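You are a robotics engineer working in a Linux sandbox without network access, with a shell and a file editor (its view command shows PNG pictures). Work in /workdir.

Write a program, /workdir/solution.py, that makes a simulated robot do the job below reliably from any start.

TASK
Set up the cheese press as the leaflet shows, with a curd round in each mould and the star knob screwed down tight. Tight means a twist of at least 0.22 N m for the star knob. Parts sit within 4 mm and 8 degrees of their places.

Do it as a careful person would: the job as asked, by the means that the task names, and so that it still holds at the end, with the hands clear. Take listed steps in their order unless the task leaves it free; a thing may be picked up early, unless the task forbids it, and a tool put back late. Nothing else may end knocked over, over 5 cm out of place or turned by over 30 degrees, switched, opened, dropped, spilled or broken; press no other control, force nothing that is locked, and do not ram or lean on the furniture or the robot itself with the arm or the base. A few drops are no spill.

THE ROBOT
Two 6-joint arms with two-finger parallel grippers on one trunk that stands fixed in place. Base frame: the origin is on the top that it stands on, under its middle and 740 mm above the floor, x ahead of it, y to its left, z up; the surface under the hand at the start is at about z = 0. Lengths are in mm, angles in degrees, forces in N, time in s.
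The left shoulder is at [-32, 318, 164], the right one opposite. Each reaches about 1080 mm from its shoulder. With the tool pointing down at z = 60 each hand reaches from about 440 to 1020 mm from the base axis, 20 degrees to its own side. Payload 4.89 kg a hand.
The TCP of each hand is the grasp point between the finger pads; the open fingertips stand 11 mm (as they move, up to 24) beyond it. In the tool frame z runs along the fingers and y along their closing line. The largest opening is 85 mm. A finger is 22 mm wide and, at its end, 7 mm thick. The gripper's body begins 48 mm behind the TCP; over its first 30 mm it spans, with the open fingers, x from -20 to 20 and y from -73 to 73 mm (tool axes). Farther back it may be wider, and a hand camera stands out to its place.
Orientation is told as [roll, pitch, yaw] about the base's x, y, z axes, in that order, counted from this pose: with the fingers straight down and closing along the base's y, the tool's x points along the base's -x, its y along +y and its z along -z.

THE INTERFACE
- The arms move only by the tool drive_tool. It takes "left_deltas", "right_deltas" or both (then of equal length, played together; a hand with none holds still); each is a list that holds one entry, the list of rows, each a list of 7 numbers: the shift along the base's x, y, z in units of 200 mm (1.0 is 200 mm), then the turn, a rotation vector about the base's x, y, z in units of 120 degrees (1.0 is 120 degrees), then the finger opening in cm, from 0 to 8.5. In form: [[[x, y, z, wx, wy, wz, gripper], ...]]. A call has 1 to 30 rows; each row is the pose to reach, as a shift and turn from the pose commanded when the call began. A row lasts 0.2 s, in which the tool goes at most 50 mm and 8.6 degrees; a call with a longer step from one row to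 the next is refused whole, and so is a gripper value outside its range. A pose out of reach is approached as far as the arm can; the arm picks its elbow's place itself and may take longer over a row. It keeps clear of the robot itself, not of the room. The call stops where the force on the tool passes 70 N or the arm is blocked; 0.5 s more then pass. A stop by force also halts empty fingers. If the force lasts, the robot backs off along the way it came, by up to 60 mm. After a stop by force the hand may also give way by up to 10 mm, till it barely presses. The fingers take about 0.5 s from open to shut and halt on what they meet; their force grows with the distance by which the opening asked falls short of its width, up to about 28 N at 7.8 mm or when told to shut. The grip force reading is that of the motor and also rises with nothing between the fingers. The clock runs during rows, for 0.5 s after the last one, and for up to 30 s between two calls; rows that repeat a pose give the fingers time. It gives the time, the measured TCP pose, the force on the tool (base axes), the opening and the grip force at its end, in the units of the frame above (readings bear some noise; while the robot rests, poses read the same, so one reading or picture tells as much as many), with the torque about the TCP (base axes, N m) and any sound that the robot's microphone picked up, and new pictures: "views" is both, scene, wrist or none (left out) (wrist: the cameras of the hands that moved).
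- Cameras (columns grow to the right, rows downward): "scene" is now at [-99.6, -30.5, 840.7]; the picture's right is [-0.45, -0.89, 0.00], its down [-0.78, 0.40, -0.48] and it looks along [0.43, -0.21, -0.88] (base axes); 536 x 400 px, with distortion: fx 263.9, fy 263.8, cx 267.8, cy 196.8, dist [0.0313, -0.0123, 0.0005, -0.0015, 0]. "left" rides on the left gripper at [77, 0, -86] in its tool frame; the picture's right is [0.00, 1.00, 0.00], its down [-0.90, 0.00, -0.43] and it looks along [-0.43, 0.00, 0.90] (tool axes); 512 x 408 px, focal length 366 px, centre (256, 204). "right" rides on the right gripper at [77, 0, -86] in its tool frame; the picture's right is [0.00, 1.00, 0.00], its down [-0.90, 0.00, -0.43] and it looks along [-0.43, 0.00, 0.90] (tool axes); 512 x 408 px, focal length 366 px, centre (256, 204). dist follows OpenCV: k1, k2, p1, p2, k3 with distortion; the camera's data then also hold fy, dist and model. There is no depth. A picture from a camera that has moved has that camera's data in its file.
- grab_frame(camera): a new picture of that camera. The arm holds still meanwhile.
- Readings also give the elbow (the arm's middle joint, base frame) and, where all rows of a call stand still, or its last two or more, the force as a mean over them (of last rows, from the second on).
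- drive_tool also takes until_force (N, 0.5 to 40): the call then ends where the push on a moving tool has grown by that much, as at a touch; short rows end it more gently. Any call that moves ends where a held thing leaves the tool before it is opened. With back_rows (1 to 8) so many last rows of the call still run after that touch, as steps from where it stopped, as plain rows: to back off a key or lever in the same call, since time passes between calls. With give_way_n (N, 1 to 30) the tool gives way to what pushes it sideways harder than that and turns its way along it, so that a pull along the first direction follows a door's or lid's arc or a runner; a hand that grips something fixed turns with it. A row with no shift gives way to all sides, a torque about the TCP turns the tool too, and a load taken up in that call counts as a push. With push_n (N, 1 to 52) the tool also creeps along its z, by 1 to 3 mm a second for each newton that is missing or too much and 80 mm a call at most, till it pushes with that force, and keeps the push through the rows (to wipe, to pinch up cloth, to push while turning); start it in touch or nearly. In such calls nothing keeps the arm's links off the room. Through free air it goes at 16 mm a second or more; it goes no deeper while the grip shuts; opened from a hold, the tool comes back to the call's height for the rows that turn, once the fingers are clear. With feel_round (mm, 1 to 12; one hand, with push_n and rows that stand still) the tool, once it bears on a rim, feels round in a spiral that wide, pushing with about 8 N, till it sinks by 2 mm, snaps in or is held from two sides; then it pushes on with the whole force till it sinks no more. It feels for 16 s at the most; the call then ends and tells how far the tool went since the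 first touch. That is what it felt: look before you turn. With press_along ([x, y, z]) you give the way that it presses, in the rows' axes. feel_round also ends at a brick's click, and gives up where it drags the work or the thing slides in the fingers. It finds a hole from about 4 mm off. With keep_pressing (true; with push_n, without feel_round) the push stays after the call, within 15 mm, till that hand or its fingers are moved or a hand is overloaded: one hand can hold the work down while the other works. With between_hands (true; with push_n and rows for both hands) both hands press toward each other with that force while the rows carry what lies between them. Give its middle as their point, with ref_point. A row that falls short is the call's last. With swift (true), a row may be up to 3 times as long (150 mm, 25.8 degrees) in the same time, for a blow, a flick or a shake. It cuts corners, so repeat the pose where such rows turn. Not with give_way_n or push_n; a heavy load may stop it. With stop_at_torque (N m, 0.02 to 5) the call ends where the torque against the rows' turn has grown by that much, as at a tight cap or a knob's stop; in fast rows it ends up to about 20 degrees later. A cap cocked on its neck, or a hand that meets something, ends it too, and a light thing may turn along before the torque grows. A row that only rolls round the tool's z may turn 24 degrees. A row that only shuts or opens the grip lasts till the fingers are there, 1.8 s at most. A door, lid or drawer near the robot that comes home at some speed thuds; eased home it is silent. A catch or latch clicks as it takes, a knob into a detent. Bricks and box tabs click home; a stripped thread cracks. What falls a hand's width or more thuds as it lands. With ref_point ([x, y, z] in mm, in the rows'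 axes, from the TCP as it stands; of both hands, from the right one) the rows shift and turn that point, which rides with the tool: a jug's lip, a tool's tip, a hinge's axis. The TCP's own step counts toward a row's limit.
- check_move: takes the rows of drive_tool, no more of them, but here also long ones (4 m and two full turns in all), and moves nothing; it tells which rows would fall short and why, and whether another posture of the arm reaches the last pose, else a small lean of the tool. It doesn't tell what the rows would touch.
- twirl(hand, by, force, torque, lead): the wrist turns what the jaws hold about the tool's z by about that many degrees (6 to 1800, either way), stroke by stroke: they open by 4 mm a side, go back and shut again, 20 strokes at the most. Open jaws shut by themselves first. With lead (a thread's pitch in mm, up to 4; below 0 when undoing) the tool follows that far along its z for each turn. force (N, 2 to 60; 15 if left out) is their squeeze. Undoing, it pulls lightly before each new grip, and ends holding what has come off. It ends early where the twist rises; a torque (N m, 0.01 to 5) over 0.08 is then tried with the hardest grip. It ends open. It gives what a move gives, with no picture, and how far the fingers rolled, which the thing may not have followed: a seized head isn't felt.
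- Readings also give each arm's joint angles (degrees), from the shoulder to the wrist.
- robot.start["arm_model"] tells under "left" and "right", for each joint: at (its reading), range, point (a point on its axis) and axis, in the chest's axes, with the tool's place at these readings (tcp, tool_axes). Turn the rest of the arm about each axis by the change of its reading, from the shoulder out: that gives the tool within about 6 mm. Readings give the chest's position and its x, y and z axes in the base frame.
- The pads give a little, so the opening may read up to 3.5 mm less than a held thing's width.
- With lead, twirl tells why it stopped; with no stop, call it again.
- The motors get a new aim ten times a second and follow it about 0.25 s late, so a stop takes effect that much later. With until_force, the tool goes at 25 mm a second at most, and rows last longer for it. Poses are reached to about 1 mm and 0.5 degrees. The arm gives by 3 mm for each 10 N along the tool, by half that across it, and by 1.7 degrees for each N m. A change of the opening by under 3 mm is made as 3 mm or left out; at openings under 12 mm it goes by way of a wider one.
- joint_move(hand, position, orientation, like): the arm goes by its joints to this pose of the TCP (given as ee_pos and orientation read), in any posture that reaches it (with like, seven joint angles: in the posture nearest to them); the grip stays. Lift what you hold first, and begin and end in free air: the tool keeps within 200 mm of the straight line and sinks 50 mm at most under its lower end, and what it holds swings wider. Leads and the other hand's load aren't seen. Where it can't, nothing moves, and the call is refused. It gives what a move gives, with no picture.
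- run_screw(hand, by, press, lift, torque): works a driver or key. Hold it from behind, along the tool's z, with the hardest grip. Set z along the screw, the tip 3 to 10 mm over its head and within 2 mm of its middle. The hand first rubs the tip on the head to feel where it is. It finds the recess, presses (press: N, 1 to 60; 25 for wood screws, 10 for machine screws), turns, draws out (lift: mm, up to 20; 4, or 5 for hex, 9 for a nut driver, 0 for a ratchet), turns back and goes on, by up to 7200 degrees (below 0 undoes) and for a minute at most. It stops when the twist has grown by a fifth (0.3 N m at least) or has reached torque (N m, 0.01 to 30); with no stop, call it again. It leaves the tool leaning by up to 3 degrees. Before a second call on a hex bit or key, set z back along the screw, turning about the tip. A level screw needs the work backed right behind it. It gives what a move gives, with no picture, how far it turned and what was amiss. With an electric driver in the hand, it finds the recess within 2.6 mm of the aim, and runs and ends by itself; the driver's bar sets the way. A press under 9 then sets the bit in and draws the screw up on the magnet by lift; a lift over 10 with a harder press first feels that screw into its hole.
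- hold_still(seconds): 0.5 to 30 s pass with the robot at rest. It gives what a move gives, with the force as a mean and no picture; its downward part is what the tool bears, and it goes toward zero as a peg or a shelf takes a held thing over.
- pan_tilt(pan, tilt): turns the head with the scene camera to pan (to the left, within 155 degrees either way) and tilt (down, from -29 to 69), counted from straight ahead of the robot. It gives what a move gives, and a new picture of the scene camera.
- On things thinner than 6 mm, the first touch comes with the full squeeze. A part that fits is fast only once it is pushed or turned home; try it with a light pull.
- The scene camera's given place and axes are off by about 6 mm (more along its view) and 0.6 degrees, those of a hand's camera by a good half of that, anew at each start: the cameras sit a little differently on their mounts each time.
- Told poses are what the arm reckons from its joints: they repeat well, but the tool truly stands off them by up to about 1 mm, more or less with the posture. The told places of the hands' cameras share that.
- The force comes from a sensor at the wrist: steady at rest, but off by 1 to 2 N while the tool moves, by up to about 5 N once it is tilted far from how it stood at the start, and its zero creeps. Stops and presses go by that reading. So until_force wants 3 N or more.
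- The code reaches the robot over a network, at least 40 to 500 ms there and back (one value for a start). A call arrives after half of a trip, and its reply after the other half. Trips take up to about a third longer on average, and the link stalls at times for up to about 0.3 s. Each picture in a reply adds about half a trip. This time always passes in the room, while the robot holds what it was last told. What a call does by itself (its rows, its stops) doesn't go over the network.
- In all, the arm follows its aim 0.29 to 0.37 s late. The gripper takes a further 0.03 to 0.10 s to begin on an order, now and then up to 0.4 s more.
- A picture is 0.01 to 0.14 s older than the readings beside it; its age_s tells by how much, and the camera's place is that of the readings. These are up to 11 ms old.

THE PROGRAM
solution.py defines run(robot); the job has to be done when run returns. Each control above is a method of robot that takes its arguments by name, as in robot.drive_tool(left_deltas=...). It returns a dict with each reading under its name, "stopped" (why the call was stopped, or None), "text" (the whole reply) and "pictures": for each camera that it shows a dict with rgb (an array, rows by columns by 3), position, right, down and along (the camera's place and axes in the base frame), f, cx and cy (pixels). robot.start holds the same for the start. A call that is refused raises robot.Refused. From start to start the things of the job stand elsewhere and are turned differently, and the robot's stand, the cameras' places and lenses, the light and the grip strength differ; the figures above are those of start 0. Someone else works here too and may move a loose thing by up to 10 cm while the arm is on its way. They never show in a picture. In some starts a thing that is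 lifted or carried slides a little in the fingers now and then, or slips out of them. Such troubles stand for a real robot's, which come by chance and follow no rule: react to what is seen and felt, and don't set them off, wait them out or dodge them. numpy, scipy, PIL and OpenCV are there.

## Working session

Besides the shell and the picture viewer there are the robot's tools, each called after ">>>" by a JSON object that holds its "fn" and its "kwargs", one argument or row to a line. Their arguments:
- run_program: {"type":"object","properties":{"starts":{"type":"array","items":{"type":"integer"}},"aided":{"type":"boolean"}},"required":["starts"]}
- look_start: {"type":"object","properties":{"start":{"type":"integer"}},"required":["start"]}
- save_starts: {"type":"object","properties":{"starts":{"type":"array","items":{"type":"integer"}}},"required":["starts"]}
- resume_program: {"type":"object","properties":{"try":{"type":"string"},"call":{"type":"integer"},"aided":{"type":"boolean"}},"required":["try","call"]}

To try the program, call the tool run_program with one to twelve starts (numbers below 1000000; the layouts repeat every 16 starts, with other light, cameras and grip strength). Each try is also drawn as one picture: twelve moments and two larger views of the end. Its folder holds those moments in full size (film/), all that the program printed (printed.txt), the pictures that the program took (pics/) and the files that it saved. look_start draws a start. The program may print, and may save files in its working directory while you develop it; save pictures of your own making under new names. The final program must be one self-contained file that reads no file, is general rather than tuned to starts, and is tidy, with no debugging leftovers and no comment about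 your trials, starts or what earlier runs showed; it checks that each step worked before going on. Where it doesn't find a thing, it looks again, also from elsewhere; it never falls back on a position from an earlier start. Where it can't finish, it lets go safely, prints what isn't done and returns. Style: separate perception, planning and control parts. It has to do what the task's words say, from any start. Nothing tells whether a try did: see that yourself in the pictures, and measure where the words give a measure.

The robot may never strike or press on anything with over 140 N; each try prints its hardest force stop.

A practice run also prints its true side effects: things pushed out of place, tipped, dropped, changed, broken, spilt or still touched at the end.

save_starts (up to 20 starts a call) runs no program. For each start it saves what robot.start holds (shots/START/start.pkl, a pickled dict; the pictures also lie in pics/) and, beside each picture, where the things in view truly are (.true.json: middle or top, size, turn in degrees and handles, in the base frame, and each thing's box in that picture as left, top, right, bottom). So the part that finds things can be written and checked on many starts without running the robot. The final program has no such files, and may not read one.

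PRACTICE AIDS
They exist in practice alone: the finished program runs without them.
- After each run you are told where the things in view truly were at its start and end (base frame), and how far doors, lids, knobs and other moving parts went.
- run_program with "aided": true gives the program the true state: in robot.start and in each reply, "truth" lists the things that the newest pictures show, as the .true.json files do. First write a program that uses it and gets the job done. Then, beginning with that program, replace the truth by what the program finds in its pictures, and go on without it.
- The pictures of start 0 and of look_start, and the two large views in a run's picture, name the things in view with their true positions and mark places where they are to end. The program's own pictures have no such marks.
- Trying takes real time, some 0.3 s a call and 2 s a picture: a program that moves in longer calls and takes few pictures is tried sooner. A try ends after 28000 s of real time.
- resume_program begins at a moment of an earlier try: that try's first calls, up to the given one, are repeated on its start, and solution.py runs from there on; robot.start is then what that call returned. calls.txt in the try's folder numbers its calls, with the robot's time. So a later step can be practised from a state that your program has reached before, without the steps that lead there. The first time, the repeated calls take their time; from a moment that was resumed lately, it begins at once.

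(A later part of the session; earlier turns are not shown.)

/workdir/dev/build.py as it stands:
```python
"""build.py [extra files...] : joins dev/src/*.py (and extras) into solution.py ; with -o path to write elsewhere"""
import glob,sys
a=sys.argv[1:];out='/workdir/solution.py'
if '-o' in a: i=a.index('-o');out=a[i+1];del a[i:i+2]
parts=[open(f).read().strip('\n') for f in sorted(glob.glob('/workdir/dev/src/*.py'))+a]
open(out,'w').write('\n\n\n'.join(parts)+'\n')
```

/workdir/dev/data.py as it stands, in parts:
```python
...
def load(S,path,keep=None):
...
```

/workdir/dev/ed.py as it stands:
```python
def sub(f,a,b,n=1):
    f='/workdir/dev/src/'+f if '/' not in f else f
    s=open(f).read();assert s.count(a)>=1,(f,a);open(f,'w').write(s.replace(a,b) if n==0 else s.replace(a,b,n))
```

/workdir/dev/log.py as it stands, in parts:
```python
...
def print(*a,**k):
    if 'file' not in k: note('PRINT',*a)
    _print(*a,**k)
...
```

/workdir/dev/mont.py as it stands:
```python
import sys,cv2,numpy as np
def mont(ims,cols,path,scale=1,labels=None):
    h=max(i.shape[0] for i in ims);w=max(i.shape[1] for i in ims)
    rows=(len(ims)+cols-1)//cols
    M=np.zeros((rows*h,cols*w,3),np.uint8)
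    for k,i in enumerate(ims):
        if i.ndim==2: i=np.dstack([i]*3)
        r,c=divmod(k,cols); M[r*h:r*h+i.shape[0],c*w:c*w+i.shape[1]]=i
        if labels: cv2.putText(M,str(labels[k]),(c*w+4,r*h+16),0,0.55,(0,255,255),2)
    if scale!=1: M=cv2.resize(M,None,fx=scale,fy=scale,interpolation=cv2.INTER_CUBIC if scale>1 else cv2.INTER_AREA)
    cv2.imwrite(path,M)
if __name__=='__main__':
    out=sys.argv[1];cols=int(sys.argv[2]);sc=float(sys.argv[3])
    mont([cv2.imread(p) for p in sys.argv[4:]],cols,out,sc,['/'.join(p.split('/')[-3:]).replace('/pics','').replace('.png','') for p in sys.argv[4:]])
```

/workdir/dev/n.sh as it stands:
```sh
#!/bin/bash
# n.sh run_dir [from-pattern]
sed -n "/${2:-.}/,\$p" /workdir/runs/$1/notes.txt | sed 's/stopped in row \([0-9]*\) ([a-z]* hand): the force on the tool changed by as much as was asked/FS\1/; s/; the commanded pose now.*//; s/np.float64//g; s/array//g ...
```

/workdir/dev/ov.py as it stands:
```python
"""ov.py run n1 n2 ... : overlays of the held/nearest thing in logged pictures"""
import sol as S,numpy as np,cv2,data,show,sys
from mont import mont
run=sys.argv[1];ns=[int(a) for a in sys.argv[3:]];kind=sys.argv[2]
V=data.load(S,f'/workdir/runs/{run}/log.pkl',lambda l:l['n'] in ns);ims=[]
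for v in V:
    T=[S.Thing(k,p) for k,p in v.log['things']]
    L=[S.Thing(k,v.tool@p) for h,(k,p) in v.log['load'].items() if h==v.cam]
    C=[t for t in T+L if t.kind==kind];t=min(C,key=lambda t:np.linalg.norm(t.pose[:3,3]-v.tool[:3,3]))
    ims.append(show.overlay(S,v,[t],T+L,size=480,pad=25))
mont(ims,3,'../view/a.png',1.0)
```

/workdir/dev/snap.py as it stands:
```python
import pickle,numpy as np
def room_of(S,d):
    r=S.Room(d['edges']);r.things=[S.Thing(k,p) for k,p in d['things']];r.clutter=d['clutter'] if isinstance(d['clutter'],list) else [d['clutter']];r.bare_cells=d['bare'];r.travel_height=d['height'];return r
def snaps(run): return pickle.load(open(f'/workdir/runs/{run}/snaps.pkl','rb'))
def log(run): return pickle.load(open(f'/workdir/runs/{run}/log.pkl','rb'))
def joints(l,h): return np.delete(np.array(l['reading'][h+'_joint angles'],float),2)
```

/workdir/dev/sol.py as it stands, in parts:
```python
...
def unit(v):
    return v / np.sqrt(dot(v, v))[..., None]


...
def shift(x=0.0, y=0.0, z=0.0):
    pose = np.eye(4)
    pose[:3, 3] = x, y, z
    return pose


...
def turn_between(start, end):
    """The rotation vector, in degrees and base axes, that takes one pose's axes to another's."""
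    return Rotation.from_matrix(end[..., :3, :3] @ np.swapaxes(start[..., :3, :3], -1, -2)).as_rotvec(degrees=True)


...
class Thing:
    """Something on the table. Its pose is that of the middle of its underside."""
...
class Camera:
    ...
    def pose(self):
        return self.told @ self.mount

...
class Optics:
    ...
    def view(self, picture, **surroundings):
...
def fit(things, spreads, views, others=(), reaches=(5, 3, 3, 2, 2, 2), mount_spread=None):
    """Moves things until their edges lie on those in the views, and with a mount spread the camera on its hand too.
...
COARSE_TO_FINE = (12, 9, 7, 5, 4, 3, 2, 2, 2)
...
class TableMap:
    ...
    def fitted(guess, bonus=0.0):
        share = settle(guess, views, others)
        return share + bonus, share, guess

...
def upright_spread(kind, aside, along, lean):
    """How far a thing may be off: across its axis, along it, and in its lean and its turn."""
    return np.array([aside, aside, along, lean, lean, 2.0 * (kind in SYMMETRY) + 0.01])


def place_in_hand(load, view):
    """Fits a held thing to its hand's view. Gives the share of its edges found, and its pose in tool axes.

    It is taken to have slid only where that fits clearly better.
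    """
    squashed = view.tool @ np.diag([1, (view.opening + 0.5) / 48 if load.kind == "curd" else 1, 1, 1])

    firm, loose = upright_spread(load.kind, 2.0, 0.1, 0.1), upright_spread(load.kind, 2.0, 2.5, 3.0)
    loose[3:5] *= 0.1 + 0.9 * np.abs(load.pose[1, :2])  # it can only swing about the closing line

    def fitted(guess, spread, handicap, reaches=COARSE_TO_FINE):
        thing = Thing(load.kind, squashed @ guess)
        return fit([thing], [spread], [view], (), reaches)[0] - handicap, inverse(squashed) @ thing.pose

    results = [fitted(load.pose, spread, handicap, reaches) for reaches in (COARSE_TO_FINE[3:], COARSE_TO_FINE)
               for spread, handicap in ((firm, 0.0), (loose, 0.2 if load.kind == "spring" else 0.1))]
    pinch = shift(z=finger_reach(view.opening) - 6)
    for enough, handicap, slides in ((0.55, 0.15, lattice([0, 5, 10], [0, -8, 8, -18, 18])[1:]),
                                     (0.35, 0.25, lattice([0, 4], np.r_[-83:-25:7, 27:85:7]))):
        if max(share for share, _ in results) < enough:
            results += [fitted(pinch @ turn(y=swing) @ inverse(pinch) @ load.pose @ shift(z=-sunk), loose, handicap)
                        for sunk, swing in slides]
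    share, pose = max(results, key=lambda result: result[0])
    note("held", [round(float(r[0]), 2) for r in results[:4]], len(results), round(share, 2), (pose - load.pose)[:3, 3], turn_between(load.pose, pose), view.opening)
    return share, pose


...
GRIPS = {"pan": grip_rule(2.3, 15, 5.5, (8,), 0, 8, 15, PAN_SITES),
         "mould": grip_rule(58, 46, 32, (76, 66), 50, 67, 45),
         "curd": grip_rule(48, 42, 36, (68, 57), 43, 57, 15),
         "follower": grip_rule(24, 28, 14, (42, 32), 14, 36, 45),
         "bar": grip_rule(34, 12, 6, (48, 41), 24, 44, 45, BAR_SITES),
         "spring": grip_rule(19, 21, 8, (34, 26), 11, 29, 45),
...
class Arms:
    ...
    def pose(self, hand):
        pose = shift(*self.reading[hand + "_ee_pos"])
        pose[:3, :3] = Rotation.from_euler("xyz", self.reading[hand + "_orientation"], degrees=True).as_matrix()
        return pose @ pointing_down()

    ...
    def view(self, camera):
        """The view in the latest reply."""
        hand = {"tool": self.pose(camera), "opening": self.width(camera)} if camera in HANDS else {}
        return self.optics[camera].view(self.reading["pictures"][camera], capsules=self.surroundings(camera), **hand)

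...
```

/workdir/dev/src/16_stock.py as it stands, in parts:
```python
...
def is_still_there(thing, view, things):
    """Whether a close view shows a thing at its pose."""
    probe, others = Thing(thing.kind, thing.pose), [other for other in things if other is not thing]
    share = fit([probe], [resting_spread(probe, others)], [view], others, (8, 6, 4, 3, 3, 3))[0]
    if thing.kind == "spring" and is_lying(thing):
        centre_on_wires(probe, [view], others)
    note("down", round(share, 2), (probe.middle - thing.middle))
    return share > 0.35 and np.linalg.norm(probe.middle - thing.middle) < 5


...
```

```bash
cd /workdir/dev; python3 - <<'E'
from ed import sub
sub('src/16_stock.py','''    return share > 0.35 and np.linalg.norm(probe.middle - thing.middle) < 5
''','''    aside = np.cross(probe.middle - thing.middle, unit(view.pose[:3, 3] - thing.middle))
    return share > 0.35 and np.linalg.norm(aside) < 5
''')
E
./n.sh 041_start40 . 170 | sed -n 14,66p; cat src/05_shapes.py | sed -n 1,110p
```

```text
86@223 lowered 147.0 0.1
87@229 lowered 10.0 0.2
88@232 lowered 0.0 1.3
89@234 grip {} z 54.8 F [0.1, -0.2, -0.1] T [0.02, 0.03, -0.01] w 8.0 0.1 
91@237 placed 1 0.86 [0. -1.4 0.3] [-0.3 -0.1 -0.7] [0.99]
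91@237 STEP mould
91@237 plan mould left 0 -1 29 67
93@242 locate mould [[0.89, 0.89]]
93@242 hover mould 2.4 [468.4 244.6 -0.3] 0.0
96@248 down 0.73 [0. -0.1 0.6]
97@250 grip {} z 51.5 F [-0.3, -0.1, 2.5] T [0.04, -0.03, 0.0] w 57.3 34.5 
99@252 held [0.68, 0.61, 0.68, 0.61] 4 0.68 [-0.5 0.3 -0. ] [-0. -0.1 0. ] 57.3
101@257 held [0.29, 0.24, 0.58, 0.5] 4 0.58 [2.2 -1.1 0.1] [0. -0.1 0. ] 57.3
101@257 guides [0.89] [([-0.1, 1.2, -0.2])]
105@267 held [0.61, 0.59, 0.59, 0.61] 4 0.61 [-0.6 -0.1 0.7] [0.1 -0.9 0. ] 57.3
107@270 lowered 0.0 4.9
108@270 held [0.7, 0.6, 0.7, 0.6] 4 0.7 [0.1 0.1 0. ] [0. -0. 0.] 57.3
109@288 feel_round {'feel_round': 4.0, 'push_n': 8.0, 'press_along': [0, 0, -1]} z 84.8 F [0.1, -0.1, 5.1] T [-0.15, -0.27, 0.0] w 57.3 34.2 
109@288 text: ['the left tool went since the first touch: [0.1, -2.0, -0.8]']
110@290 lowered 0.0 4.2
111@290 held [0.6, 0.57, 0.6, 0.56] 4 0.6 [0.3 -0.3 0. ] [0. -0.1 -0. ] 57.3
112@308 feel_round {'feel_round': 4.0, 'push_n': 8.0, 'press_along': [0, 0, -1]} z 85.2 F [-2.7, 4.5, 6.8] T [0.24, -0.01, 0.02] w 57.3 34.7 
112@308 text: ['the left tool went since the first touch: [1.7, -0.1, 0.0]']
113@309 lowered 0.0 4.2
114@309 held [0.6, 0.53, 0.64, 0.56] 4 0.64 [0.1 0.3 0. ] [0. -0.1 0. ] 57.3
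114@309 PRINT Setback: the mould does not go in.
116@312 held [0.61, 0.56, 0.63, 0.54] 4 0.63 [-0.4 -0.2 0. ] [-0. -0.1 -0. ] 57.3
118@317 held [0.39, 0.34, 0.61, 0.58] 4 0.61 [-0.5 1.4 0. ] [-0. -0.1 -0. ] 57.3
118@317 guides [0.87] [([0.9, -0.5, 0.2])]
122@327 held [0.67, 0.55, 0.67, 0.63] 4 0.67 [-0.7 -0.1 0. ] [-0. -0.1 -0. ] 57.3
124@330 lowered 0.0 8.1
125@330 held [0.62, 0.53, 0.62, 0.6] 4 0.62 [-0.2 0. 0. ] [-0. -0.1 -0. ] 57.3
126@348 feel_round {'feel_round': 4.0, 'push_n': 8.0, 'press_along': [0, 0, -1]} z 84.6 F [-1.8, -1.5, 7.7] T [0.13, 0.24, 0.05] w 57.3 34.4 
126@348 text: ['the left tool went since the first touch: [-3.2, 3.4, -0.4]']
127@350 lowered 0.0 2.9
128@351 lowered 0.0 2.9
129@352 grip {} z 84.6 F [0.1, 0.0, -0.3] T [0.0, 0.02, -0.01] w 66.8 0.0 
131@355 placed 1 0.79 [-2. 1.7 -0.1] [-0.1 -0.1 -0. ] [0.89]
131@355 STEP mould
131@355 plan mould right 0 1 30 57
131@355 rest left [16. -22. 62. 40. 90. 9.3] -81
134@365 locate mould [[0.91, 0.91]]
134@365 hover mould 2.2 [238.4 365.1 -0.1] 0.0
137@372 down 0.72 [0.1 0.1 0.1]
138@374 grip {} z 51.9 F [0.0, -0.3, 0.1] T [0.03, -0.01, 0.01] w 58.0 33.8 
140@376 held [0.75, 0.7, 0.74, 0.65] 4 0.75 [0.7 -0.6 0.1] [0. -0. 0.] 58.0
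142@381 held [0.56, 0.46, 0.55, 0.5] 4 0.56 [0.6 0.4 0.1] [-0. -0. 0.] 57.5
142@381 guides [0.85] [([-2.5, 0.9, 0. ])]
146@391 held [0.54, 0.68, 0.54, 0.61] 4 0.68 [-0.6 -0.1 1.1] [0.1 -0.1 0. ] 57.5
148@395 lowered 0.0 -0.0
149@397 lowered 0.0 -0.0
150@398 grip {} z 81.0 F [0.1, 0.0, 0.0] T [0.01, 0.01, -0.01] w 66.8 0.0 
152@401 placed 1 0.92 [0. -0.2 -0.1] [-0.1 -0.2 0. ] [0.9]
# =============================================================================
# SHAPES: each is a set of upright slabs (x, y, half length, half width, radius, bottom, top, bore radius)
# =============================================================================

def disc(radius, bottom, top, x=0.0, y=0.0, bore=0.0):
    return [x, y, 0.0, 0.0, radius, bottom, top, bore]


def block(half_x, half_y, bottom, top, x=0.0, y=0.0):
    return [x, y, half_x, half_y, 0.0, bottom, top, 0.0]


def leaflet_slabs(count=10):
    """A stepped block round the leaflet and its prop."""
    levels = np.linspace(0, LEAFLET_RIDGE[2], count + 1)
    fronts, backs = (np.linspace(y, LEAFLET_RIDGE[1], count + 1) for y in (LEAFLET_FOOT[1], -LEAFLET_FOOT[1]))
    return [block(LEAFLET_FOOT[0], (back - front) / 2, bottom, top, y=(back + front) / 2)
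            for front, back, bottom, top in zip(fronts, backs, levels, levels[1:])]


LEAFLET_FOOT, LEAFLET_RIDGE = np.array([210.0, -98.0, 0.0]), np.array([210.0, 56.0, 265.0])
SEAT_OFFSET = 52.0
POST_TOP = 181.0
SHAPES = {kind: np.array(slabs) for kind, slabs in {
    "base": [block(125, 65, 0, 24), disc(5, 24, POST_TOP - 2), disc(4, 24, POST_TOP)]
            + [disc(3.5, 24, 34, x, y) for x in (-66, 66) for y in (-52, 52)],
    "pan": [block(99, 45, 0, 3), disc(9.7, 3, 24, bore=5.75)]
           + [disc(33, 3, 12, x, bore=32) for x in (-SEAT_OFFSET, SEAT_OFFSET)]
           + [disc(32.5, 3, 9.5, x, bore=30) for x in (-SEAT_OFFSET, SEAT_OFFSET)]
           + [block(100, 1.15, 0, 19.5, y=y) for y in (-44.85, 44.85)]
           + [block(1.15, 46, 0, 19.5, x=x) for x in (-98.85, 98.85)],
    "mould": [disc(29, 0, 56, bore=26.2), disc(28, 0, 4)],
    "curd": [disc(24, 3, 43), disc(21.3, 0, 46)],
    "follower": [disc(25, 1, 10.7), disc(12, 10.7, 33.5), disc(5, 33.5, 49), disc(2.5, 35, 52)],
    "bar": [block(80, 17, 0, 16), disc(8, 0, 16, bore=5.75)]
           + [disc(8, 0, 16, x, bore=6.25) for x in (-SEAT_OFFSET, SEAT_OFFSET)],
    "spring": [disc(9.7, 0, 29, bore=7.5)],
    "washer": [disc(13.8, 0, 8.7, bore=6.5)],
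    "knob": [disc(21, 8, 22, bore=5.5), disc(11, 0, 8, bore=5.5)]
            + [disc(5, 8, 22, 20.5 * np.cos(a), 20.5 * np.sin(a)) for a in np.arange(6) * np.pi / 3],
    "slate": [block(85, 40, 0, 6)],
    "board": [block(90, 35, 0, 7.5)] + [disc(5, 7.5, 28, x) for x in (-60, 0, 60)],
    "leaflet": leaflet_slabs(),
}.items()}
EDGE_SPACING = {kind: float(np.clip((slabs[:, 2] + slabs[:, 4]).max() / 12, 1.2, 4.0)) for kind, slabs in SHAPES.items()}


def finger_reach(opening):
    """How far the fingertips stand beyond the TCP."""
    link = 57.15
    return 24.4 - link + np.sqrt(link ** 2 - (opening / 2 - 5.7) ** 2)


def hand_slabs(narrow, wide=None):
    """The hand in tool axes, with all the room that the fingers sweep between two openings."""
    wide = narrow if wide is None else wide
    tip, inner, outer = finger_reach(narrow), narrow / 2, wide / 2
    slabs = [block(20, 68, -96, -47), disc(38, -200, -94), block(12, 17, -121, -80, x=-42),
             block(17, 13, -118, -80, x=81), block(16, 8, -124, -98, x=52)]
    for side in (-1, 1):
        for half_x, near, far, back, front in ((11, inner, outer + 7.5, tip - 38, tip),
                                               (10, inner + 5, outer + 14, tip - 46, tip - 6),
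                                               (17, inner + 1, outer + 31, -50, tip - 42)):
            slabs.append(block(half_x, (far - near) / 2, back, front, y=side * (far + near) / 2))
    return np.array(slabs)


FINGER_SLABS = slice(5, None)


def slab_distance(points, slabs):
    """Signed distance of points from the nearest of the slabs."""
    p = points[..., None, :]
    dx, dy = np.abs(p[..., 0] - slabs[:, 0]) - slabs[:, 2], np.abs(p[..., 1] - slabs[:, 1]) - slabs[:, 3]
    aside = np.hypot(np.maximum(dx, 0), np.maximum(dy, 0)) + np.minimum(np.maximum(dx, dy), 0) - slabs[:, 4]
    above = np.maximum(slabs[:, 5] - p[..., 2], p[..., 2] - slabs[:, 6])
    outside = np.hypot(np.maximum(aside, 0), np.maximum(above, 0))
    return (outside + np.minimum(np.maximum(aside, above), 0)).min(axis=-1)


def plan_distance(points, slab):
    """Signed distance of points from a slab's outline, seen from above."""
    return slab_distance(points, np.array([[*slab[:5], -1e4, 1e4]]))


def outline(slab, spacing):
    """Points round a slab's outline, seen from above, and their outward normals."""
    x, y, half_x, half_y, radius = slab[:5]
    if radius:
        count = 4 * max(2, int(np.ceil(np.pi * radius / 2 / spacing)))
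        angle = np.arange(count) * 2 * np.pi / count
        normals = np.stack([np.cos(angle), np.sin(angle)], axis=1)
        return radius * normals + (x, y), normals
    points, normals = [], []
    for normal, across, along in (((1, 0), half_x, half_y), ((0, 1), half_y, half_x),
                                  ((-1, 0), half_x, half_y), ((0, -1), half_y, half_x)):
        steps = np.linspace(-along, along, int(np.ceil(2 * along / spacing)) + 1)
        points.append(across * np.array(normal) + steps[:, None] * (-normal[1], normal[0]))
        normals.append(np.tile(normal, (len(steps), 1)))
    return np.vstack(points) + (x, y), np.vstack(normals).astype(float)


def at_height(points, z):
    return np.concatenate([points, np.broadcast_to(z, points.shape[:-1])[..., None]], axis=-1)


def lattice(*axes):
    return np.stack(np.meshgrid(*axes, indexing="ij"), axis=-1).reshape(-1, len(axes))
```

```bash
cd /workdir/dev; ls ../runs/041_start40; cat v.py; python3 ov.py 041_start40 mould 99 101 105 108 118 131 2>&1 | tail -5; ./n.sh 041_start40 . 170 | sed -n 1,14p
```

```text
calls.txt
film
film.png
log.pkl
notes.txt
pics
printed.txt
snaps.pkl
solution.py
import sys;sys.path.insert(0,'/workdir/dev')
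import snap,cv2,numpy as np
from mont import mont
ims=[]
for a in sys.argv[1:]:
    run,ns=a.split(':');L={l['n']:l for l in snap.log(run)}
    for n in ns.split(','):
        p=list(L[int(n)]['picture'].values())[0];im=cv2.imdecode(p['rgb'],1)[...,::-1].copy()
        cv2.putText(im,f'{run} {n}',(5,15),0,0.5,(0,0,255),1);ims.append(im)
mont(ims,3,'/workdir/view/a.png',1.0)
4@7 rest right [0. -5. 40. 35. 90. -5.2] 19
39@95 rest left [0. -5. 40. 35. 90. -120.] -91
58@165 rest right [0. -22. 62. 40. 90. 120.] -83
71@191 STEP pan
71@191 plan pan left 0 0 13 61
73@198 locate pan [[0.89, 0.89]]
73@198 hover pan 1.0 [249.8 253.4 -0.4] 0.0
76@206 down 0.79 [-0.6 0.1 1.3]
77@207 grip {} z 29.2 F [-0.4, 0.3, 0.3] T [-0.07, -0.1, 0.01] w 2.8 30.8 
79@210 held [0.61, 0.71, 0.63, 0.67] 4 0.71 [0.2 -0.6 -1.3] [0. 0. 0.4] 2.8
81@214 held [0.47, 0.43, 0.84, 0.74] 4 0.84 [0.3 1.3 -0.1] [-0. 0. 0.] 2.8
81@214 guides [0.82] [([-0.2, -0.2, -0.1])]
84@218 held [0.83, 0.71, 0.84, 0.73] 4 0.84 [0.5 -0. 0. ] [0. -0. -0.2] 2.8
86@223 lowered 147.0 0.1
```

View /workdir/view/a.png

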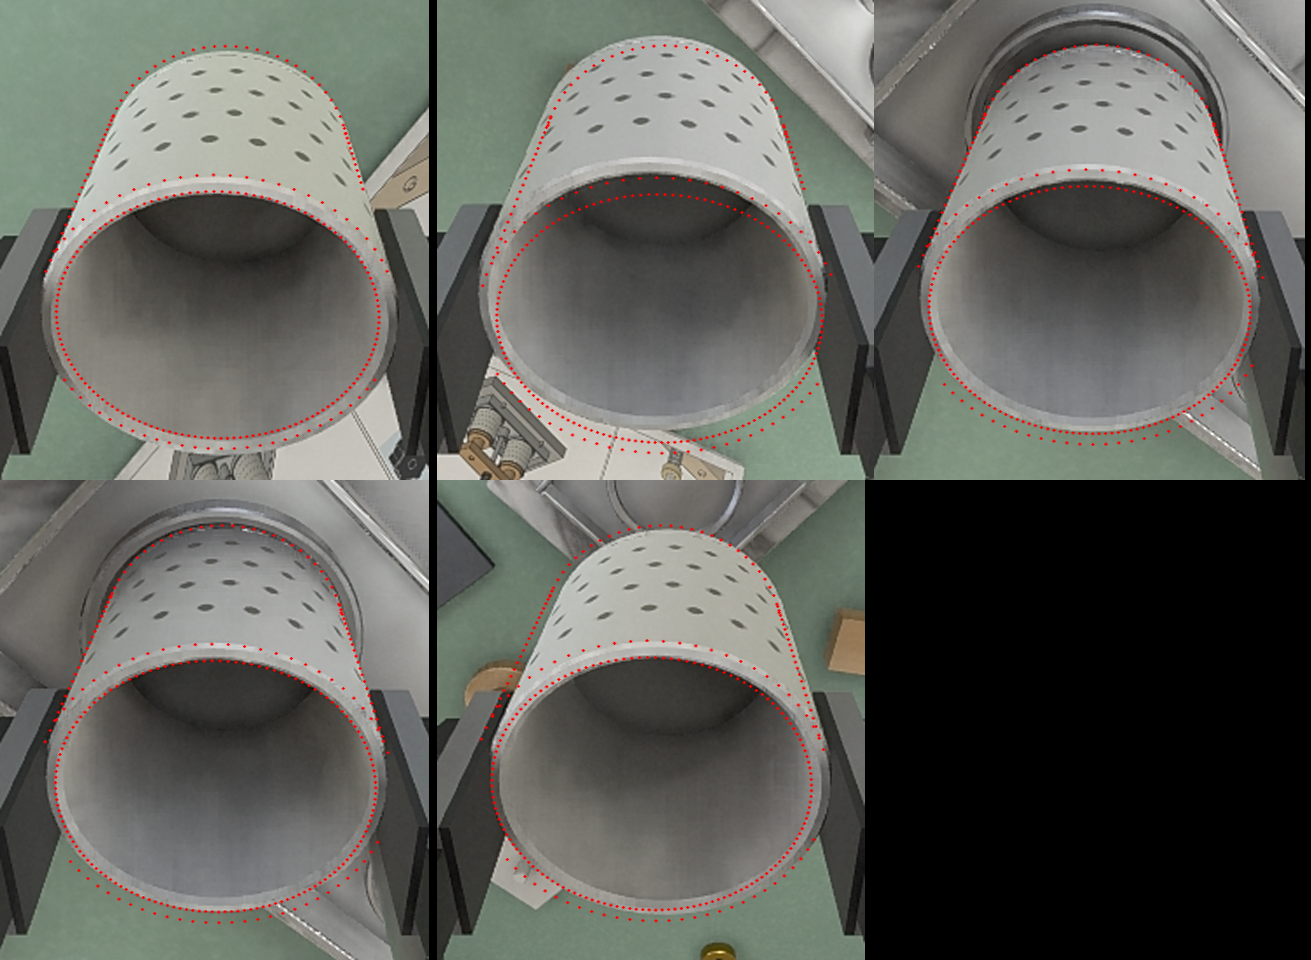

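```bash
cd /workdir/dev; export OMP_NUM_THREADS=1 OPENBLAS_NUM_THREADS=1; cat t23.py; cat src/12_fit.py
```

```text
"""t23.py run... : chains of in-hand fits; prints those that move a lot or fit badly"""
import sol as S,numpy as np,data,sys,os
from sol import *
np.set_printoptions(precision=1,suppress=True,linewidth=200)
last=[]
S.note=lambda *a:last.append(a)
tot=0;SH={}
for run in sys.argv[1:]:
    if not os.path.exists(f'/workdir/runs/{run}/log.pkl'): continue
    V=data.load(S,f'/workdir/runs/{run}/log.pkl',lambda l:l['tag'] in('check_load','take'));load=None
    for v in V:
        if v.tag=='take': load=None;continue
        if load is None: load=Thing(*v.log['load'][v.cam]);first=load.pose;k=0
        share,pose=place_in_hand(load,v);k+=1;tot+=1
        held=GRIPS[load.kind].width-(12 if load.kind=='curd' else 7)<v.opening and v.opening>1.2
        d=(pose-load.pose)[:3,3];t=turn_between(load.pose,pose)
        if held: SH.setdefault(load.kind,[]).append(share)
        if held and(np.abs(d).max()>2.2 or abs(d[2])>0.8 or np.abs(t).max()>1 or share<0.5) or not held and share>0.22: print(run,v.log['n'],k,load.kind,'' if held else 'EMPTY',f'{share:.2f}',last[-1][1],d,t,v.opening,flush=True)
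        if share>0.25: load.pose=pose
print(tot,{k:np.percentile(s,[5,50]).round(2).tolist() for k,s in SH.items()})
# =============================================================================
# PERCEPTION: fitting the things' edges to pictures
# =============================================================================

def fixed_edges(slabs, spacing):
    """Points and tangents along the rims of slabs, without the stretches that lie in another slab."""
    points, tangents = [], []
    for slab in slabs:
        rims = [(*outline(slab, spacing), slab[6], -0.3), (*outline(slab, spacing), slab[5], 0.3)]
        if slab[7]:
            ring, outward = outline(disc(slab[7], 0, 0, *slab[:2]), spacing / 2)
            rims.append((ring, -outward, slab[6], -0.3))
        for ring, outward, z, inward in rims:
            bare = ~inside(at_height(ring + 0.4 * outward, z + inward), slabs)
            bare &= ~inside(at_height(ring - 0.4 * outward, z - inward), slabs)
            points.append(at_height(ring, z)[bare])
            tangents.append(at_height(outward[:, ::-1] * (-1, 1), 0.0)[bare])
    return np.vstack(points), np.vstack(tangents)


def inside(points, slabs):
    """Which points lie in the material of slabs; a bore goes through all slabs at its height."""
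    bored = np.linalg.norm(points[:, None, :2] - slabs[:, :2], axis=-1) < slabs[:, 7]
    bored &= (points[:, 2:] > slabs[:, 5]) & (points[:, 2:] < slabs[:, 6])
    return (slab_distance(points, slabs) < 0) & ~bored.any(axis=1)


def silhouettes(slabs, eye, spacing):
    """Points up both sides of the round slabs, as seen from an eye."""
    points = [np.zeros((0, 3))]
    for x, y, _, _, radius, bottom, top, _ in slabs[slabs[:, 4] > 0]:
        distance, bearing = np.hypot(eye[0] - x, eye[1] - y), np.arctan2(eye[1] - y, eye[0] - x)
        if distance > 1.3 * radius:
            for angle in bearing + np.array([-1, 1]) * np.arccos(radius / distance):
                points.append(lattice([x + radius * np.cos(angle)], [y + radius * np.sin(angle)],
                                      np.arange(bottom + 1.5, top - 1.4, spacing)))
    points = np.vstack(points)
    return points, np.tile(UP, (len(points), 1))


EDGES = {kind: fixed_edges(slabs, EDGE_SPACING[kind]) for kind, slabs in SHAPES.items() if kind != "leaflet"}


def visible_edges(view, thing, others=()):
    """The points and tangents, in the thing's own frame, of its edges that a view should show."""
    eye, slabs = view.pose[:3, 3], SHAPES[thing.kind]
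    sides = silhouettes(slabs, moved(inverse(thing.pose), eye), EDGE_SPACING[thing.kind])
    points, tangents = (np.vstack(pair) for pair in zip(EDGES[thing.kind], sides))
    placed = moved(thing.pose, points)
    seen = view.shows(placed) & ~hidden(eye, placed, thing.pose, slabs, -0.15)
    for other in others:
        if other is not thing:
            flat = thing.pose[2, 3] > other.pose[2, 3] + 1.5
            seen[seen] = ~hidden(eye, placed[seen] + 0.5 * UP, other.pose, SHAPES[other.kind], 0.0 if flat else 1.0)
    return points[seen], tangents[seen]


def image_normals(view, points, tangents):
    """The pixels of edge points, and the directions across the edges in the picture."""
    pixels = view.pixels(points)
    along = view.pixels(points + 0.1 * tangents) - pixels
    return pixels, unit(along[..., ::-1] * (1, -1) + 1e-9)


def edge_offsets(view, pixels, normals, reach):
    """How far along each normal the picture's nearest clear edge lies, and how much it can be trusted."""
    steps = np.arange(-reach - 1.5, reach + 1.6, 0.5)
    lines = pixels[:, None] + steps[:, None] * normals[:, None]
    sideways = normals[:, None, ::-1] * (1, -1)
    profiles = np.mean([sample(view.rgb, lines + aside * sideways) for aside in (-1.2, 0, 1.2)], axis=0)
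    level = profiles.mean(axis=(1, 2))[:, None] + 25
    slopes = np.linalg.norm(profiles[:, 2:] - profiles[:, :-2], axis=-1) / level
    before, here, after = slopes[:, :-2], slopes[:, 1:-1], slopes[:, 2:]
    places = steps[2:-2] + 0.25 * (before - after) / np.minimum(before - 2 * here + after, -1e-6)
    trust = np.where((here >= before) & (here > after), here ** 2 / (here ** 2 + 0.05 ** 2), 0.0)
    best = np.argmax(trust * np.sqrt(here) * np.exp(-2 * (places.clip(-99, 99) / reach) ** 2), axis=1)
    rows = np.arange(len(pixels))
    return places[rows, best].clip(-reach - 1, reach + 1), trust[rows, best]


def nudge(change):
    return shift(*change[:3]) @ turn(*change[3:])


def edge_equations(view, thing, edges, reach):
    """Weighted offsets of a thing's edges in a view, and how they answer to nudges of the thing and of the camera."""
    points, tangents = edges
    pixels, normals = image_normals(view, moved(thing.pose, points), tangents @ thing.pose[:3, :3].T)
    offsets, trust = edge_offsets(view, pixels, normals, reach)
    to_camera = inverse(view.pose) @ thing.pose
    local = moved(to_camera, points)
    pull = view.lens.focal / local[:, 2:] * np.column_stack([normals, -dot(normals, local[:, :2]) / local[:, 2]])
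    own = pull @ to_camera[:3, :3]
    by_thing = np.hstack([own, np.radians(np.cross(points, own))])
    by_camera = -np.hstack([pull, np.radians(np.cross(local, pull))])
    weights = trust / (1 + (offsets / (0.25 * reach + 0.1)) ** 2) * INDEPENDENT_EDGES / (len(points) + 40) / 0.5 ** 2
    root = np.sqrt(weights)[:, None]
    return offsets * root[:, 0], by_thing * root, by_camera * root, trust * (np.abs(offsets) < 1.3)


INDEPENDENT_EDGES = 40.0


def fit(things, spreads, views, others=(), reaches=(5, 3, 3, 2, 2, 2), mount_spread=None):
    """Moves things until their edges lie on those in the views, and with a mount spread the camera on its hand too.

    Spreads tell how far each of a pose's three shifts and three turns may be off.
    Gives, per thing, the share of its edges that was found.
    """
    stiffness = 1 / np.concatenate([*spreads, np.full(6, 1e-4) if mount_spread is None else mount_spread]) ** 2
    change, starts, mount = np.zeros(len(stiffness)), [thing.pose for thing in things], views[0].mount
    for count, reach in enumerate(reaches):
        if count % 3 == 0:
            edges = [[visible_edges(view, thing, others) for view in views] for thing in things]
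        matrix, vector, found = np.diag(stiffness), -stiffness * change, [[np.zeros(0)] for _ in things]
        for index, thing in enumerate(things):
            columns = np.r_[6 * index:6 * index + 6, len(change) - 6:len(change)]
            for view, seen in zip(views, edges[index]):
                if len(seen[0]) >= 8:
                    offsets, *slopes, hits = edge_equations(view, thing, seen, reach)
                    slopes = np.hstack(slopes)
                    matrix[np.ix_(columns, columns)] += slopes.T @ slopes
                    vector[columns] += slopes.T @ offsets
                    found[index].append(hits)
        change += np.linalg.solve(matrix, vector)
        for thing, start, own in zip(things, starts, change.reshape(-1, 6)):
            thing.pose = start @ nudge(own)
        if mount_spread is not None:
            for view in views:
                view.mount = mount @ nudge(change[-6:])
    return [np.concatenate(hits).sum() / (len(np.concatenate(hits)) + 8) for hits in found]
```

```bash
cd /workdir/dev; export OMP_NUM_THREADS=1 OPENBLAS_NUM_THREADS=1; python3 build.py -o sol.py; cat > t27.py <<'E'
"""t27.py run... : raw scores of sunk hypotheses against the logged in-hand fit"""
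import sol as S,numpy as np,data,sys,os
from sol import *
np.set_printoptions(precision=1,suppress=True,linewidth=200)
last=[]
S.note=lambda *a:last.append(a)
tot=0
for run in sys.argv[1:]:
    V=data.load(S,f'/workdir/runs/{run}/log.pkl',lambda l:l['tag'] in('check_load','take'));load=None
    for v in V:
        if v.tag=='take': load=None;continue
        if load is None: load=Thing(*v.log['load'][v.cam]);k=0
        held=GRIPS[load.kind].width-(12 if load.kind=='curd' else 7)<v.opening and v.opening>1.2
        if not held: continue
        share,pose=place_in_hand(load,v);k+=1;tot+=1
        sq=v.tool@np.diag([1,(v.opening+0.5)/48 if load.kind=='curd' else 1,1,1]);R=[]
        for sunk in (3,6,9):
            sp=upright_spread(load.kind,1.0,2.0,2.0);sp[3:5]*=0.1+0.9*np.abs(load.pose[1,:2])
            t=Thing(load.kind,sq@load.pose@shift(z=-sunk));s=fit([t],[sp],[v],(),COARSE_TO_FINE[3:])[0];R.append((s,inverse(sq)@t.pose))
        s,p=max(R,key=lambda r:r[0])
        if s>share+0.04 and np.abs((p-pose)[:3,3]).max()>1.5: print(run,v.log['n'],k,load.kind,f'{share:.2f} vs {s:.2f}',last[-1][1],(pose-load.pose)[:3,3],(p-load.pose)[:3,3],turn_between(load.pose,p),flush=True)
        if share>0.25: load.pose=pose
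print(tot)
E
(timeout 560 python3 t27.py 041_start40 041_start34 041_start41 041_start43 041_start44 041_start45 041_start46 041_start47 > /tmp/a.txt 2>&1 &); timeout 560 python3 t27.py 037_start32 037_start33 037_start35 037_start36 037_start37 037_start38 037_start39 037_start42; sleep 5; cat /tmp/a.txt
```

```text
037_start33 144 2 mould 0.62 vs 0.69 [0.62, 0.51, 0.6, 0.55] [ 0.6 -0.3  0. ] [ 0.2 -0.7  1.6] [-0.   0.2 -0. ]
288
041_start40 101 2 mould 0.58 vs 0.67 [0.29, 0.24, 0.58, 0.5] [ 2.2 -1.1  0.1] [ 0.7 -1.   4.8] [-0.1 -0.1  0. ]
041_start40 105 3 mould 0.61 vs 0.75 [0.61, 0.59, 0.59, 0.61] [-0.6 -0.1  0.7] [-1.  -0.1  4.4] [-0.   0.5 -0. ]
041_start40 111 5 mould 0.60 vs 0.71 [0.6, 0.57, 0.6, 0.56] [ 0.3 -0.3  0. ] [-0.3 -0.4  2.9] [-0.1  0.6  0. ]
041_start40 114 6 mould 0.64 vs 0.69 [0.6, 0.53, 0.64, 0.56] [0.1 0.3 0. ] [-0.4  0.3  3. ] [-0.1  0.8  0. ]
041_start41 299 1 spring 0.67 vs 0.76 [0.62, 0.44, 0.67, 0.46] [ 0.5 -0.8 -0. ] [-1.7 -0.2  4.6] [ 0.1 -0.2 -0. ]
041_start45 236 2 follower 0.60 vs 0.70 [0.41, 0.37, 0.6, 0.57] [1.5 0.2 0. ] [0.7 0.  2. ] [ 0.2 -0.1  0. ]
276
```

```bash
cd /workdir/dev; ./n.sh 041_start41 "STEP spring" 150 | head -24; ./n.sh 041_start45 "^230" 150 | head -14; ./n.sh 037_start33 "^142" 150 | head -10
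```

```text
291@620 STEP spring
291@620 plan spring right 0 0 30 52
293@623 locate spring [[0.7, 0.7], [1.0, 0.79], [0.62, 0.47], [0.44, 0.32], [0.45, 0.35]]
293@623 hover spring 1.6 [378.4 -550.1 0. ] 0.0
296@629 down 0.67 [-0.3 -0.3 -0.5]
297@631 grip {} z 31.6 F [0.7, -0.4, 0.4] T [0.06, 0.09, 0.02] w 19.2 21.9 
299@633 held [0.62, 0.44, 0.67, 0.46] 4 0.67 [0.5 -0.8 -0. ] [-0. 0. 0.] 19.2
301@636 held [0.73, 0.53, 0.66, 0.4] 4 0.73 [0.3 0.2 -0. ] [0. -0. -0.] 19.2
301@636 guides [0.8] [([-0.4, 0.2, 0.6])]
304@639 held [0.75, 0.49, 0.61, 0.41] 4 0.75 [-0.2 0.3 -0. ] [-0. 0. 0.] 19.2
306@643 lowered 43.5 0.1
307@645 lowered 10.0 0.1
308@648 lowered 0.0 0.2
309@649 grip {} z 160.0 F [0.0, -0.7, 0.5] T [0.1, 0.0, 0.02] w 29.1 0.0 
311@651 placed 1 0.63 [0.3 0.4 -0.2] [0. -0.5 0. ] [0.59]
311@651 STEP washer
311@651 plan washer right 0 0 30 64
313@654 locate washer [[0.76, 0.76]]
313@654 hover washer 0.8 [387.8 -51.6 0.4] 0.0
316@660 down 0.81 [0.5 -0.4 -0.1]
317@662 grip {} z 26.2 F [0.1, -0.8, 0.3] T [0.13, 0.01, 0.02] w 28.0 24.7 
319@664 held [0.84, 0.75, 0.86, 0.75] 4 0.86 [-0.6 -0.2 0. ] [-0. 0. -0.] 28.0
321@666 held [0.83, 0.73, 0.83, 0.73] 4 0.83 [0. 0. -0.] [-0. 0. -0.] 27.5
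321@666 guides [0.78] [([-0. , -0.4, -0.1])]
231@516 down 0.78 [0.2 0.4 0.8]
232@518 grip {} z 38.8 F [-0.4, -0.2, 1.1] T [0.04, -0.03, 0.01] w 23.4 30.5 
234@520 held [0.72, 0.63, 0.72, 0.63] 4 0.72 [-0.6 0.5 -0.1] [-0. 0. -0.] 23.4
236@523 held [0.41, 0.37, 0.6, 0.57] 4 0.6 [1.5 0.2 0. ] [0. -0. -0.] 23.4
236@523 guides [0.94] [([-0.1, 0.4, -0.3])]
239@530 held [0.65, 0.67, 0.64, 0.67] 4 0.67 [-1.1 0. 1.9] [0.2 -0.2 0. ] 23.4
241@534 lowered 0.0 2.2
242@535 lowered 0.0 -1.4
243@537 grip {} z 114.4 F [-0.2, 1.0, 0.7] T [-0.13, -0.01, 0.01] w 36.4 0.0 
245@539 placed 1 0.76 [0.3 -0.2 0.4] [-0.4 -0. 0. ] [0.96]
245@539 STEP follower
245@539 plan follower right 0 1 30 67
247@543 locate follower [[0.78, 0.78]]
247@543 hover follower 3.9 [597. -266.4 0.6] 0.0
142@353 held [0.74, 0.67] 2 0.74 [-0.5 0.6 -0.1] [0. -0. 0.] 58.0
144@356 held [0.6, 0.55] 2 0.6 [0.8 -0.8 0.1] [-0. 0. -0.] 58.0
144@356 guides [0.84] [([-0.7, 0.6, -0.2])]
148@365 held [0.55, 0.62] 2 0.62 [-0.7 0.2 1.7] [0.1 0.4 -0. ] 58.0
150@368 lowered 0.0 5.2
151@371 feel_round {'feel_round': 4.0, 'push_n': 8.0, 'press_along': [0, 0, -1]} z 82.2 F [-0.5, 0.1, 0.2] T [0.01, -0.09, -0.01] w 58.0 19.2 stopped 
151@371 text: ['the left tool went since the first touch: [-0.8, 0.6, -5.2]', 'stopped in row 1 (left hand): it sank and bears again, or is held from 
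151@371 lowered 0.0 -0.5
152@372 lowered 0.0 -0.5
153@373 grip {} z 81.0 F [-0.1, -0.5, 0.1] T [0.06, 0.0, -0.02] w 67.2 0.1 
```

```bash
cd /workdir/dev; export OMP_NUM_THREADS=1 OPENBLAS_NUM_THREADS=1; python3 - <<'E'
from ed import sub
sub('src/16_stock.py','''    results = [fitted(load.pose, spread, handicap, reaches) for reaches in (COARSE_TO_FINE[3:], COARSE_TO_FINE)
               for spread, handicap in ((firm, 0.0), (loose, 0.2 if load.kind == "spring" else 0.1))]
''','''    wary = 0.1 * (load.kind == "spring")  # one coil looks like the next
    results = [fitted(load.pose, spread, handicap, reaches) for reaches in (COARSE_TO_FINE[3:], COARSE_TO_FINE)
               for spread, handicap in ((firm, 0.0), (loose, 0.1 + wary))]
    results += [fitted(load.pose @ shift(z=-sunk), 0.6 * loose, 0.06 + 1.5 * wary, COARSE_TO_FINE[3:]) for sunk in (3, 6)]
''')
E
python3 build.py -o sol.py; (timeout 560 python3 t23.py 041_start40 041_start34 041_start41 041_start43 041_start44 041_start45 041_start46 041_start47 > /tmp/a.txt 2>&1 &); timeout 560 python3 t23.py 037_start32 037_start33 037_start35 037_start36 037_start37 037_start38 037_start39 037_start42; sleep 8; cat /tmp/a.txt
```

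```text
037_start32 305 1 knob  0.66 [0.62, 0.66, 0.61, 0.64] [0.6 0.3 1. ] [-0.1  3.5  0.3] 45.2
037_start33 89 2 pan  0.64 [0.53, 0.46, 0.61, 0.64] [-0.4  1.2 -1.2] [-0.1 -0.5 -0.1] 3.2
037_start33 144 2 mould  0.63 [0.62, 0.51, 0.6, 0.55] [ 0.2 -0.7  1.6] [-0.   0.2 -0. ] 58.0
037_start33 167 1 curd  0.11 [0.09, 0.01, 0.11, 0.02] [-1.3 -0.4 -0. ] [-0.  0.  0.] 47.6
037_start33 186 1 curd  0.12 [0.12, 0.01, 0.09, 0.04] [ 0.2 -0.7 -0. ] [-0.  0.  0.] 44.0
037_start33 227 1 curd  0.09 [0.06, 0.01, 0.09, 0.02] [-0.8 -1.  -0. ] [-0. -0. -0.] 47.6
037_start33 243 1 curd  0.63 [0.57, 0.59, 0.53, 0.59] [-0.9 -0.6  0.7] [ 0.  -1.5 -0. ] 43.6
037_start33 303 1 bar  0.72 [0.64, 0.72, 0.68, 0.72] [ 0.1 -0.8 -1.2] [-0.  -0.1  0.3] 34.0
037_start35 86 2 pan  0.62 [0.45, 0.44, 0.46, 0.62] [-0.9 -1.9 -3.4] [ 0.1 -2.9  0.7] 2.9
037_start35 191 3 curd  0.67 [0.64, 0.67, 0.65, 0.67] [ 0.9 -0.4 -1.8] [-0.   0.3  0. ] 38.0
037_start35 210 1 curd  0.78 [0.77, 0.75, 0.76, 0.75] [-0.1  0.7  1. ] [0.  0.2 0. ] 42.0
037_start35 357 1 washer  0.83 [0.77, 0.82, 0.77, 0.83] [ 0.9  0.5 -0.8] [ 0.1  3.4 -0. ] 27.5
037_start35 377 1 knob  0.74 [0.73, 0.74, 0.72, 0.74] [-0.3  0.1  0.7] [ 0.   1.2 -0.3] 45.2
037_start36 86 1 pan  0.63 [0.39, 0.29, 0.41, 0.3] [4.6 1.5 8.3] [-0.5 17.  -0.2] 2.7
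037_start36 108 2 mould  0.64 [0.47, 0.37, 0.49, 0.44] [2.5 0.7 0.9] [ 0.1  0.  -0. ] 57.5
037_start36 136 2 mould  0.79 [0.34, 0.26, 0.79, 0.42] [-2.7  0.5 -0. ] [ 0. -0. -0.] 57.5
037_start36 274 4 bar  0.80 [0.39, 0.48, 0.4, 0.76] [0.2 0.1 4. ] [ 0.  -1.  -0.1] 34.0
037_start37 85 2 pan  0.47 [0.36, 0.41, 0.45, 0.47] [ 1.1 -0.4  2.2] [0.1 1.4 0. ] 2.7
037_start37 137 2 mould  0.41 [0.41, 0.31, 0.41, 0.26] [ 0.2 -0.7  0.1] [0. 0. 0.] 57.1
037_start37 141 3 mould  0.52 [0.39, 0.29, 0.4, 0.35] [2.1 1.4 1. ] [0.1 0.4 0. ] 57.1
037_start37 163 7 mould  0.61 [0.49, 0.57, 0.5, 0.61] [-2.2  0.  -0.5] [-0.1 -2.7 -0.1] 57.1
037_start38 101 1 pan  0.35 [0.16, 0.06, 0.16, 0.06] [38.5  0.9 20.5] [-0.2 74.3 -1.4] 3.1
037_start38 128 2 pan  0.57 [0.39, 0.29, 0.46, 0.57] [ 1.8  0.6 -0.8] [-0.3  1.2 -0.2] 2.8
037_start38 318 1 washer  0.80 [0.76, 0.8, 0.8, 0.8] [ 1.6  0.2 -2.3] [-0.   2.8  0. ] 27.9
037_start39 86 1 pan  0.55 [0.36, 0.26, 0.35, 0.3] [ 7.5 -1.1 10.1] [ 0.1 20.2  0.6] 3.1
037_start39 108 2 mould  0.76 [0.28, 0.28, 0.76, 0.68] [-2.6  0.1 -0. ] [ 0. -0. -0.] 58.0
291 {'pan': [0.51, 0.72], 'mould': [0.58, 0.71], 'curd': [0.34, 0.71], 'follower': [0.59, 0.68], 'bar': [0.8, 0.84], 'spring': [0.64, 0.75], 'washer': [0.82, 0.89], 'knob': [0.66, 0.73]}
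041_start40 79 1 pan  0.71 [0.61, 0.71, 0.63, 0.67] [ 0.2 -0.6 -1.3] [0.  0.  0.4] 2.8
041_start40 101 2 mould  0.61 [0.29, 0.24, 0.58, 0.5] [ 0.7 -1.   4.8] [-0.1 -0.   0. ] 57.3
041_start40 142 2 mould  0.65 [0.56, 0.46, 0.55, 0.5] [0.2 0.5 1.2] [ 0.1 -0.   0. ] 57.5
041_start40 165 1 curd  0.10 [0.09, 0.03, 0.1, 0.03] [ 0.8  0.3 -0. ] [-0. -0.  0.] 42.0
041_start34 85 2 pan  0.67 [0.39, 0.41, 0.61, 0.67] [ 1.1 -2.2  1.8] [0.4 2.7 0.3] 2.8
041_start34 129 3 mould  0.64 [0.37, 0.31, 0.44, 0.51] [0.3 0.1 6. ] [-0.   0.3  0. ] 57.2
041_start41 88 1 pan  0.72 [0.69, 0.71, 0.69, 0.72] [ 0.4  0.  -1.3] [ 0.2 -0.1 -0.4] 2.9
041_start41 90 2 pan  0.65 [0.52, 0.47, 0.65, 0.54] [-1.1 -1.8 -0.1] [-0.   0.   1.1] 2.9
041_start41 98 4 pan  0.70 [0.64, 0.66, 0.65, 0.7] [-0.2  1.1 -1.2] [-0.3 -0.4 -1. ] 3.2
041_start41 135 2 mould  0.72 [0.29, 0.41, 0.72, 0.64] [-2.9  0.2  0.1] [0.  0.1 0. ] 57.9
041_start41 159 1 curd  0.10 [0.06, -0.03, 0.1, -0.0] [1.6 0.6 0. ] [ 0. -0.  0.] 42.9
041_start41 202 1 curd  0.57 [0.53, 0.57, 0.53, 0.57] [0.4 0.6 0.5] [ 0.2  3.  -0.2] 43.5
041_start41 221 1 curd  0.60 [0.57, 0.56, 0.58, 0.56] [-0.4 -0.   1.2] [-0.1  0.4  0. ] 44.0
041_start43 86 1 pan  0.66 [0.5, 0.66, 0.65, 0.66] [ 0.6  0.3 -1. ] [-0.   0.4  0.2] 2.9
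041_start43 199 1 follower  0.65 [0.58, 0.65, 0.59, 0.65] [-0.  -1.3 -0.2] [ 0.6  1.3 -0. ] 23.8
041_start44 89 1 pan  0.64 [0.57, 0.54, 0.57, 0.64] [-0.4  0.5 -1.9] [-0.2 -1.4 -0.2] 2.8
041_start44 93 2 pan  0.69 [0.42, 0.49, 0.66, 0.64] [ 0.3 -1.3  1.2] [ 0.  -1.   0.8] 2.8
041_start45 92 2 pan  0.59 [0.53, 0.42, 0.52, 0.59] [-0.4 -0.4 -1.3] [ 0.2  0.2 -0.2] 2.8
041_start45 236 2 follower  0.64 [0.41, 0.37, 0.6, 0.57] [0.7 0.  2.1] [ 0.2 -0.1 -0. ] 23.4
041_start45 258 3 follower  0.71 [0.69, 0.71, 0.69, 0.71] [-0.2 -0.3 -1.4] [-0.1 -0.4 -0. ] 23.4
041_start45 282 4 bar  0.70 [0.5, 0.63, 0.49, 0.64] [0.7 0.1 2.5] [-0.  -0.   0.2] 33.9
041_start45 350 1 knob  0.63 [0.6, 0.62, 0.59, 0.63] [-2.1  0.9  0.2] [-0.2 -2.7  0.8] 45.5
041_start46 84 1 pan  0.71 [0.62, 0.71, 0.64, 0.71] [-0.1 -0.9 -1.9] [-0.  -0.6  0.1] 2.8
041_start46 107 2 mould  0.45 [0.34, 0.27, 0.45, 0.42] [0.8 1.7 0. ] [-0.1 -0.  -0. ] 57.4
041_start47 112 2 mould  0.59 [0.42, 0.34, 0.56, 0.49] [1.  0.9 1.1] [ 0.   0.1 -0. ] 58.0
041_start47 130 1 mould  0.43 [0.42, 0.37, 0.33, 0.36] [-0.5  0.6  1.9] [ 0.1 -0.1  0. ] 57.3
041_start47 154 1 curd  0.58 [0.44, 0.53, 0.45, 0.54] [-0.6  0.5  2.1] [0.1 0.5 0. ] 42.4
281 {'pan': [0.64, 0.72], 'mould': [0.59, 0.71], 'curd': [0.54, 0.68], 'follower': [0.58, 0.68], 'bar': [0.73, 0.84], 'spring': [0.63, 0.72], 'washer': [0.84, 0.89], 'knob': [0.69, 0.73]}
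```

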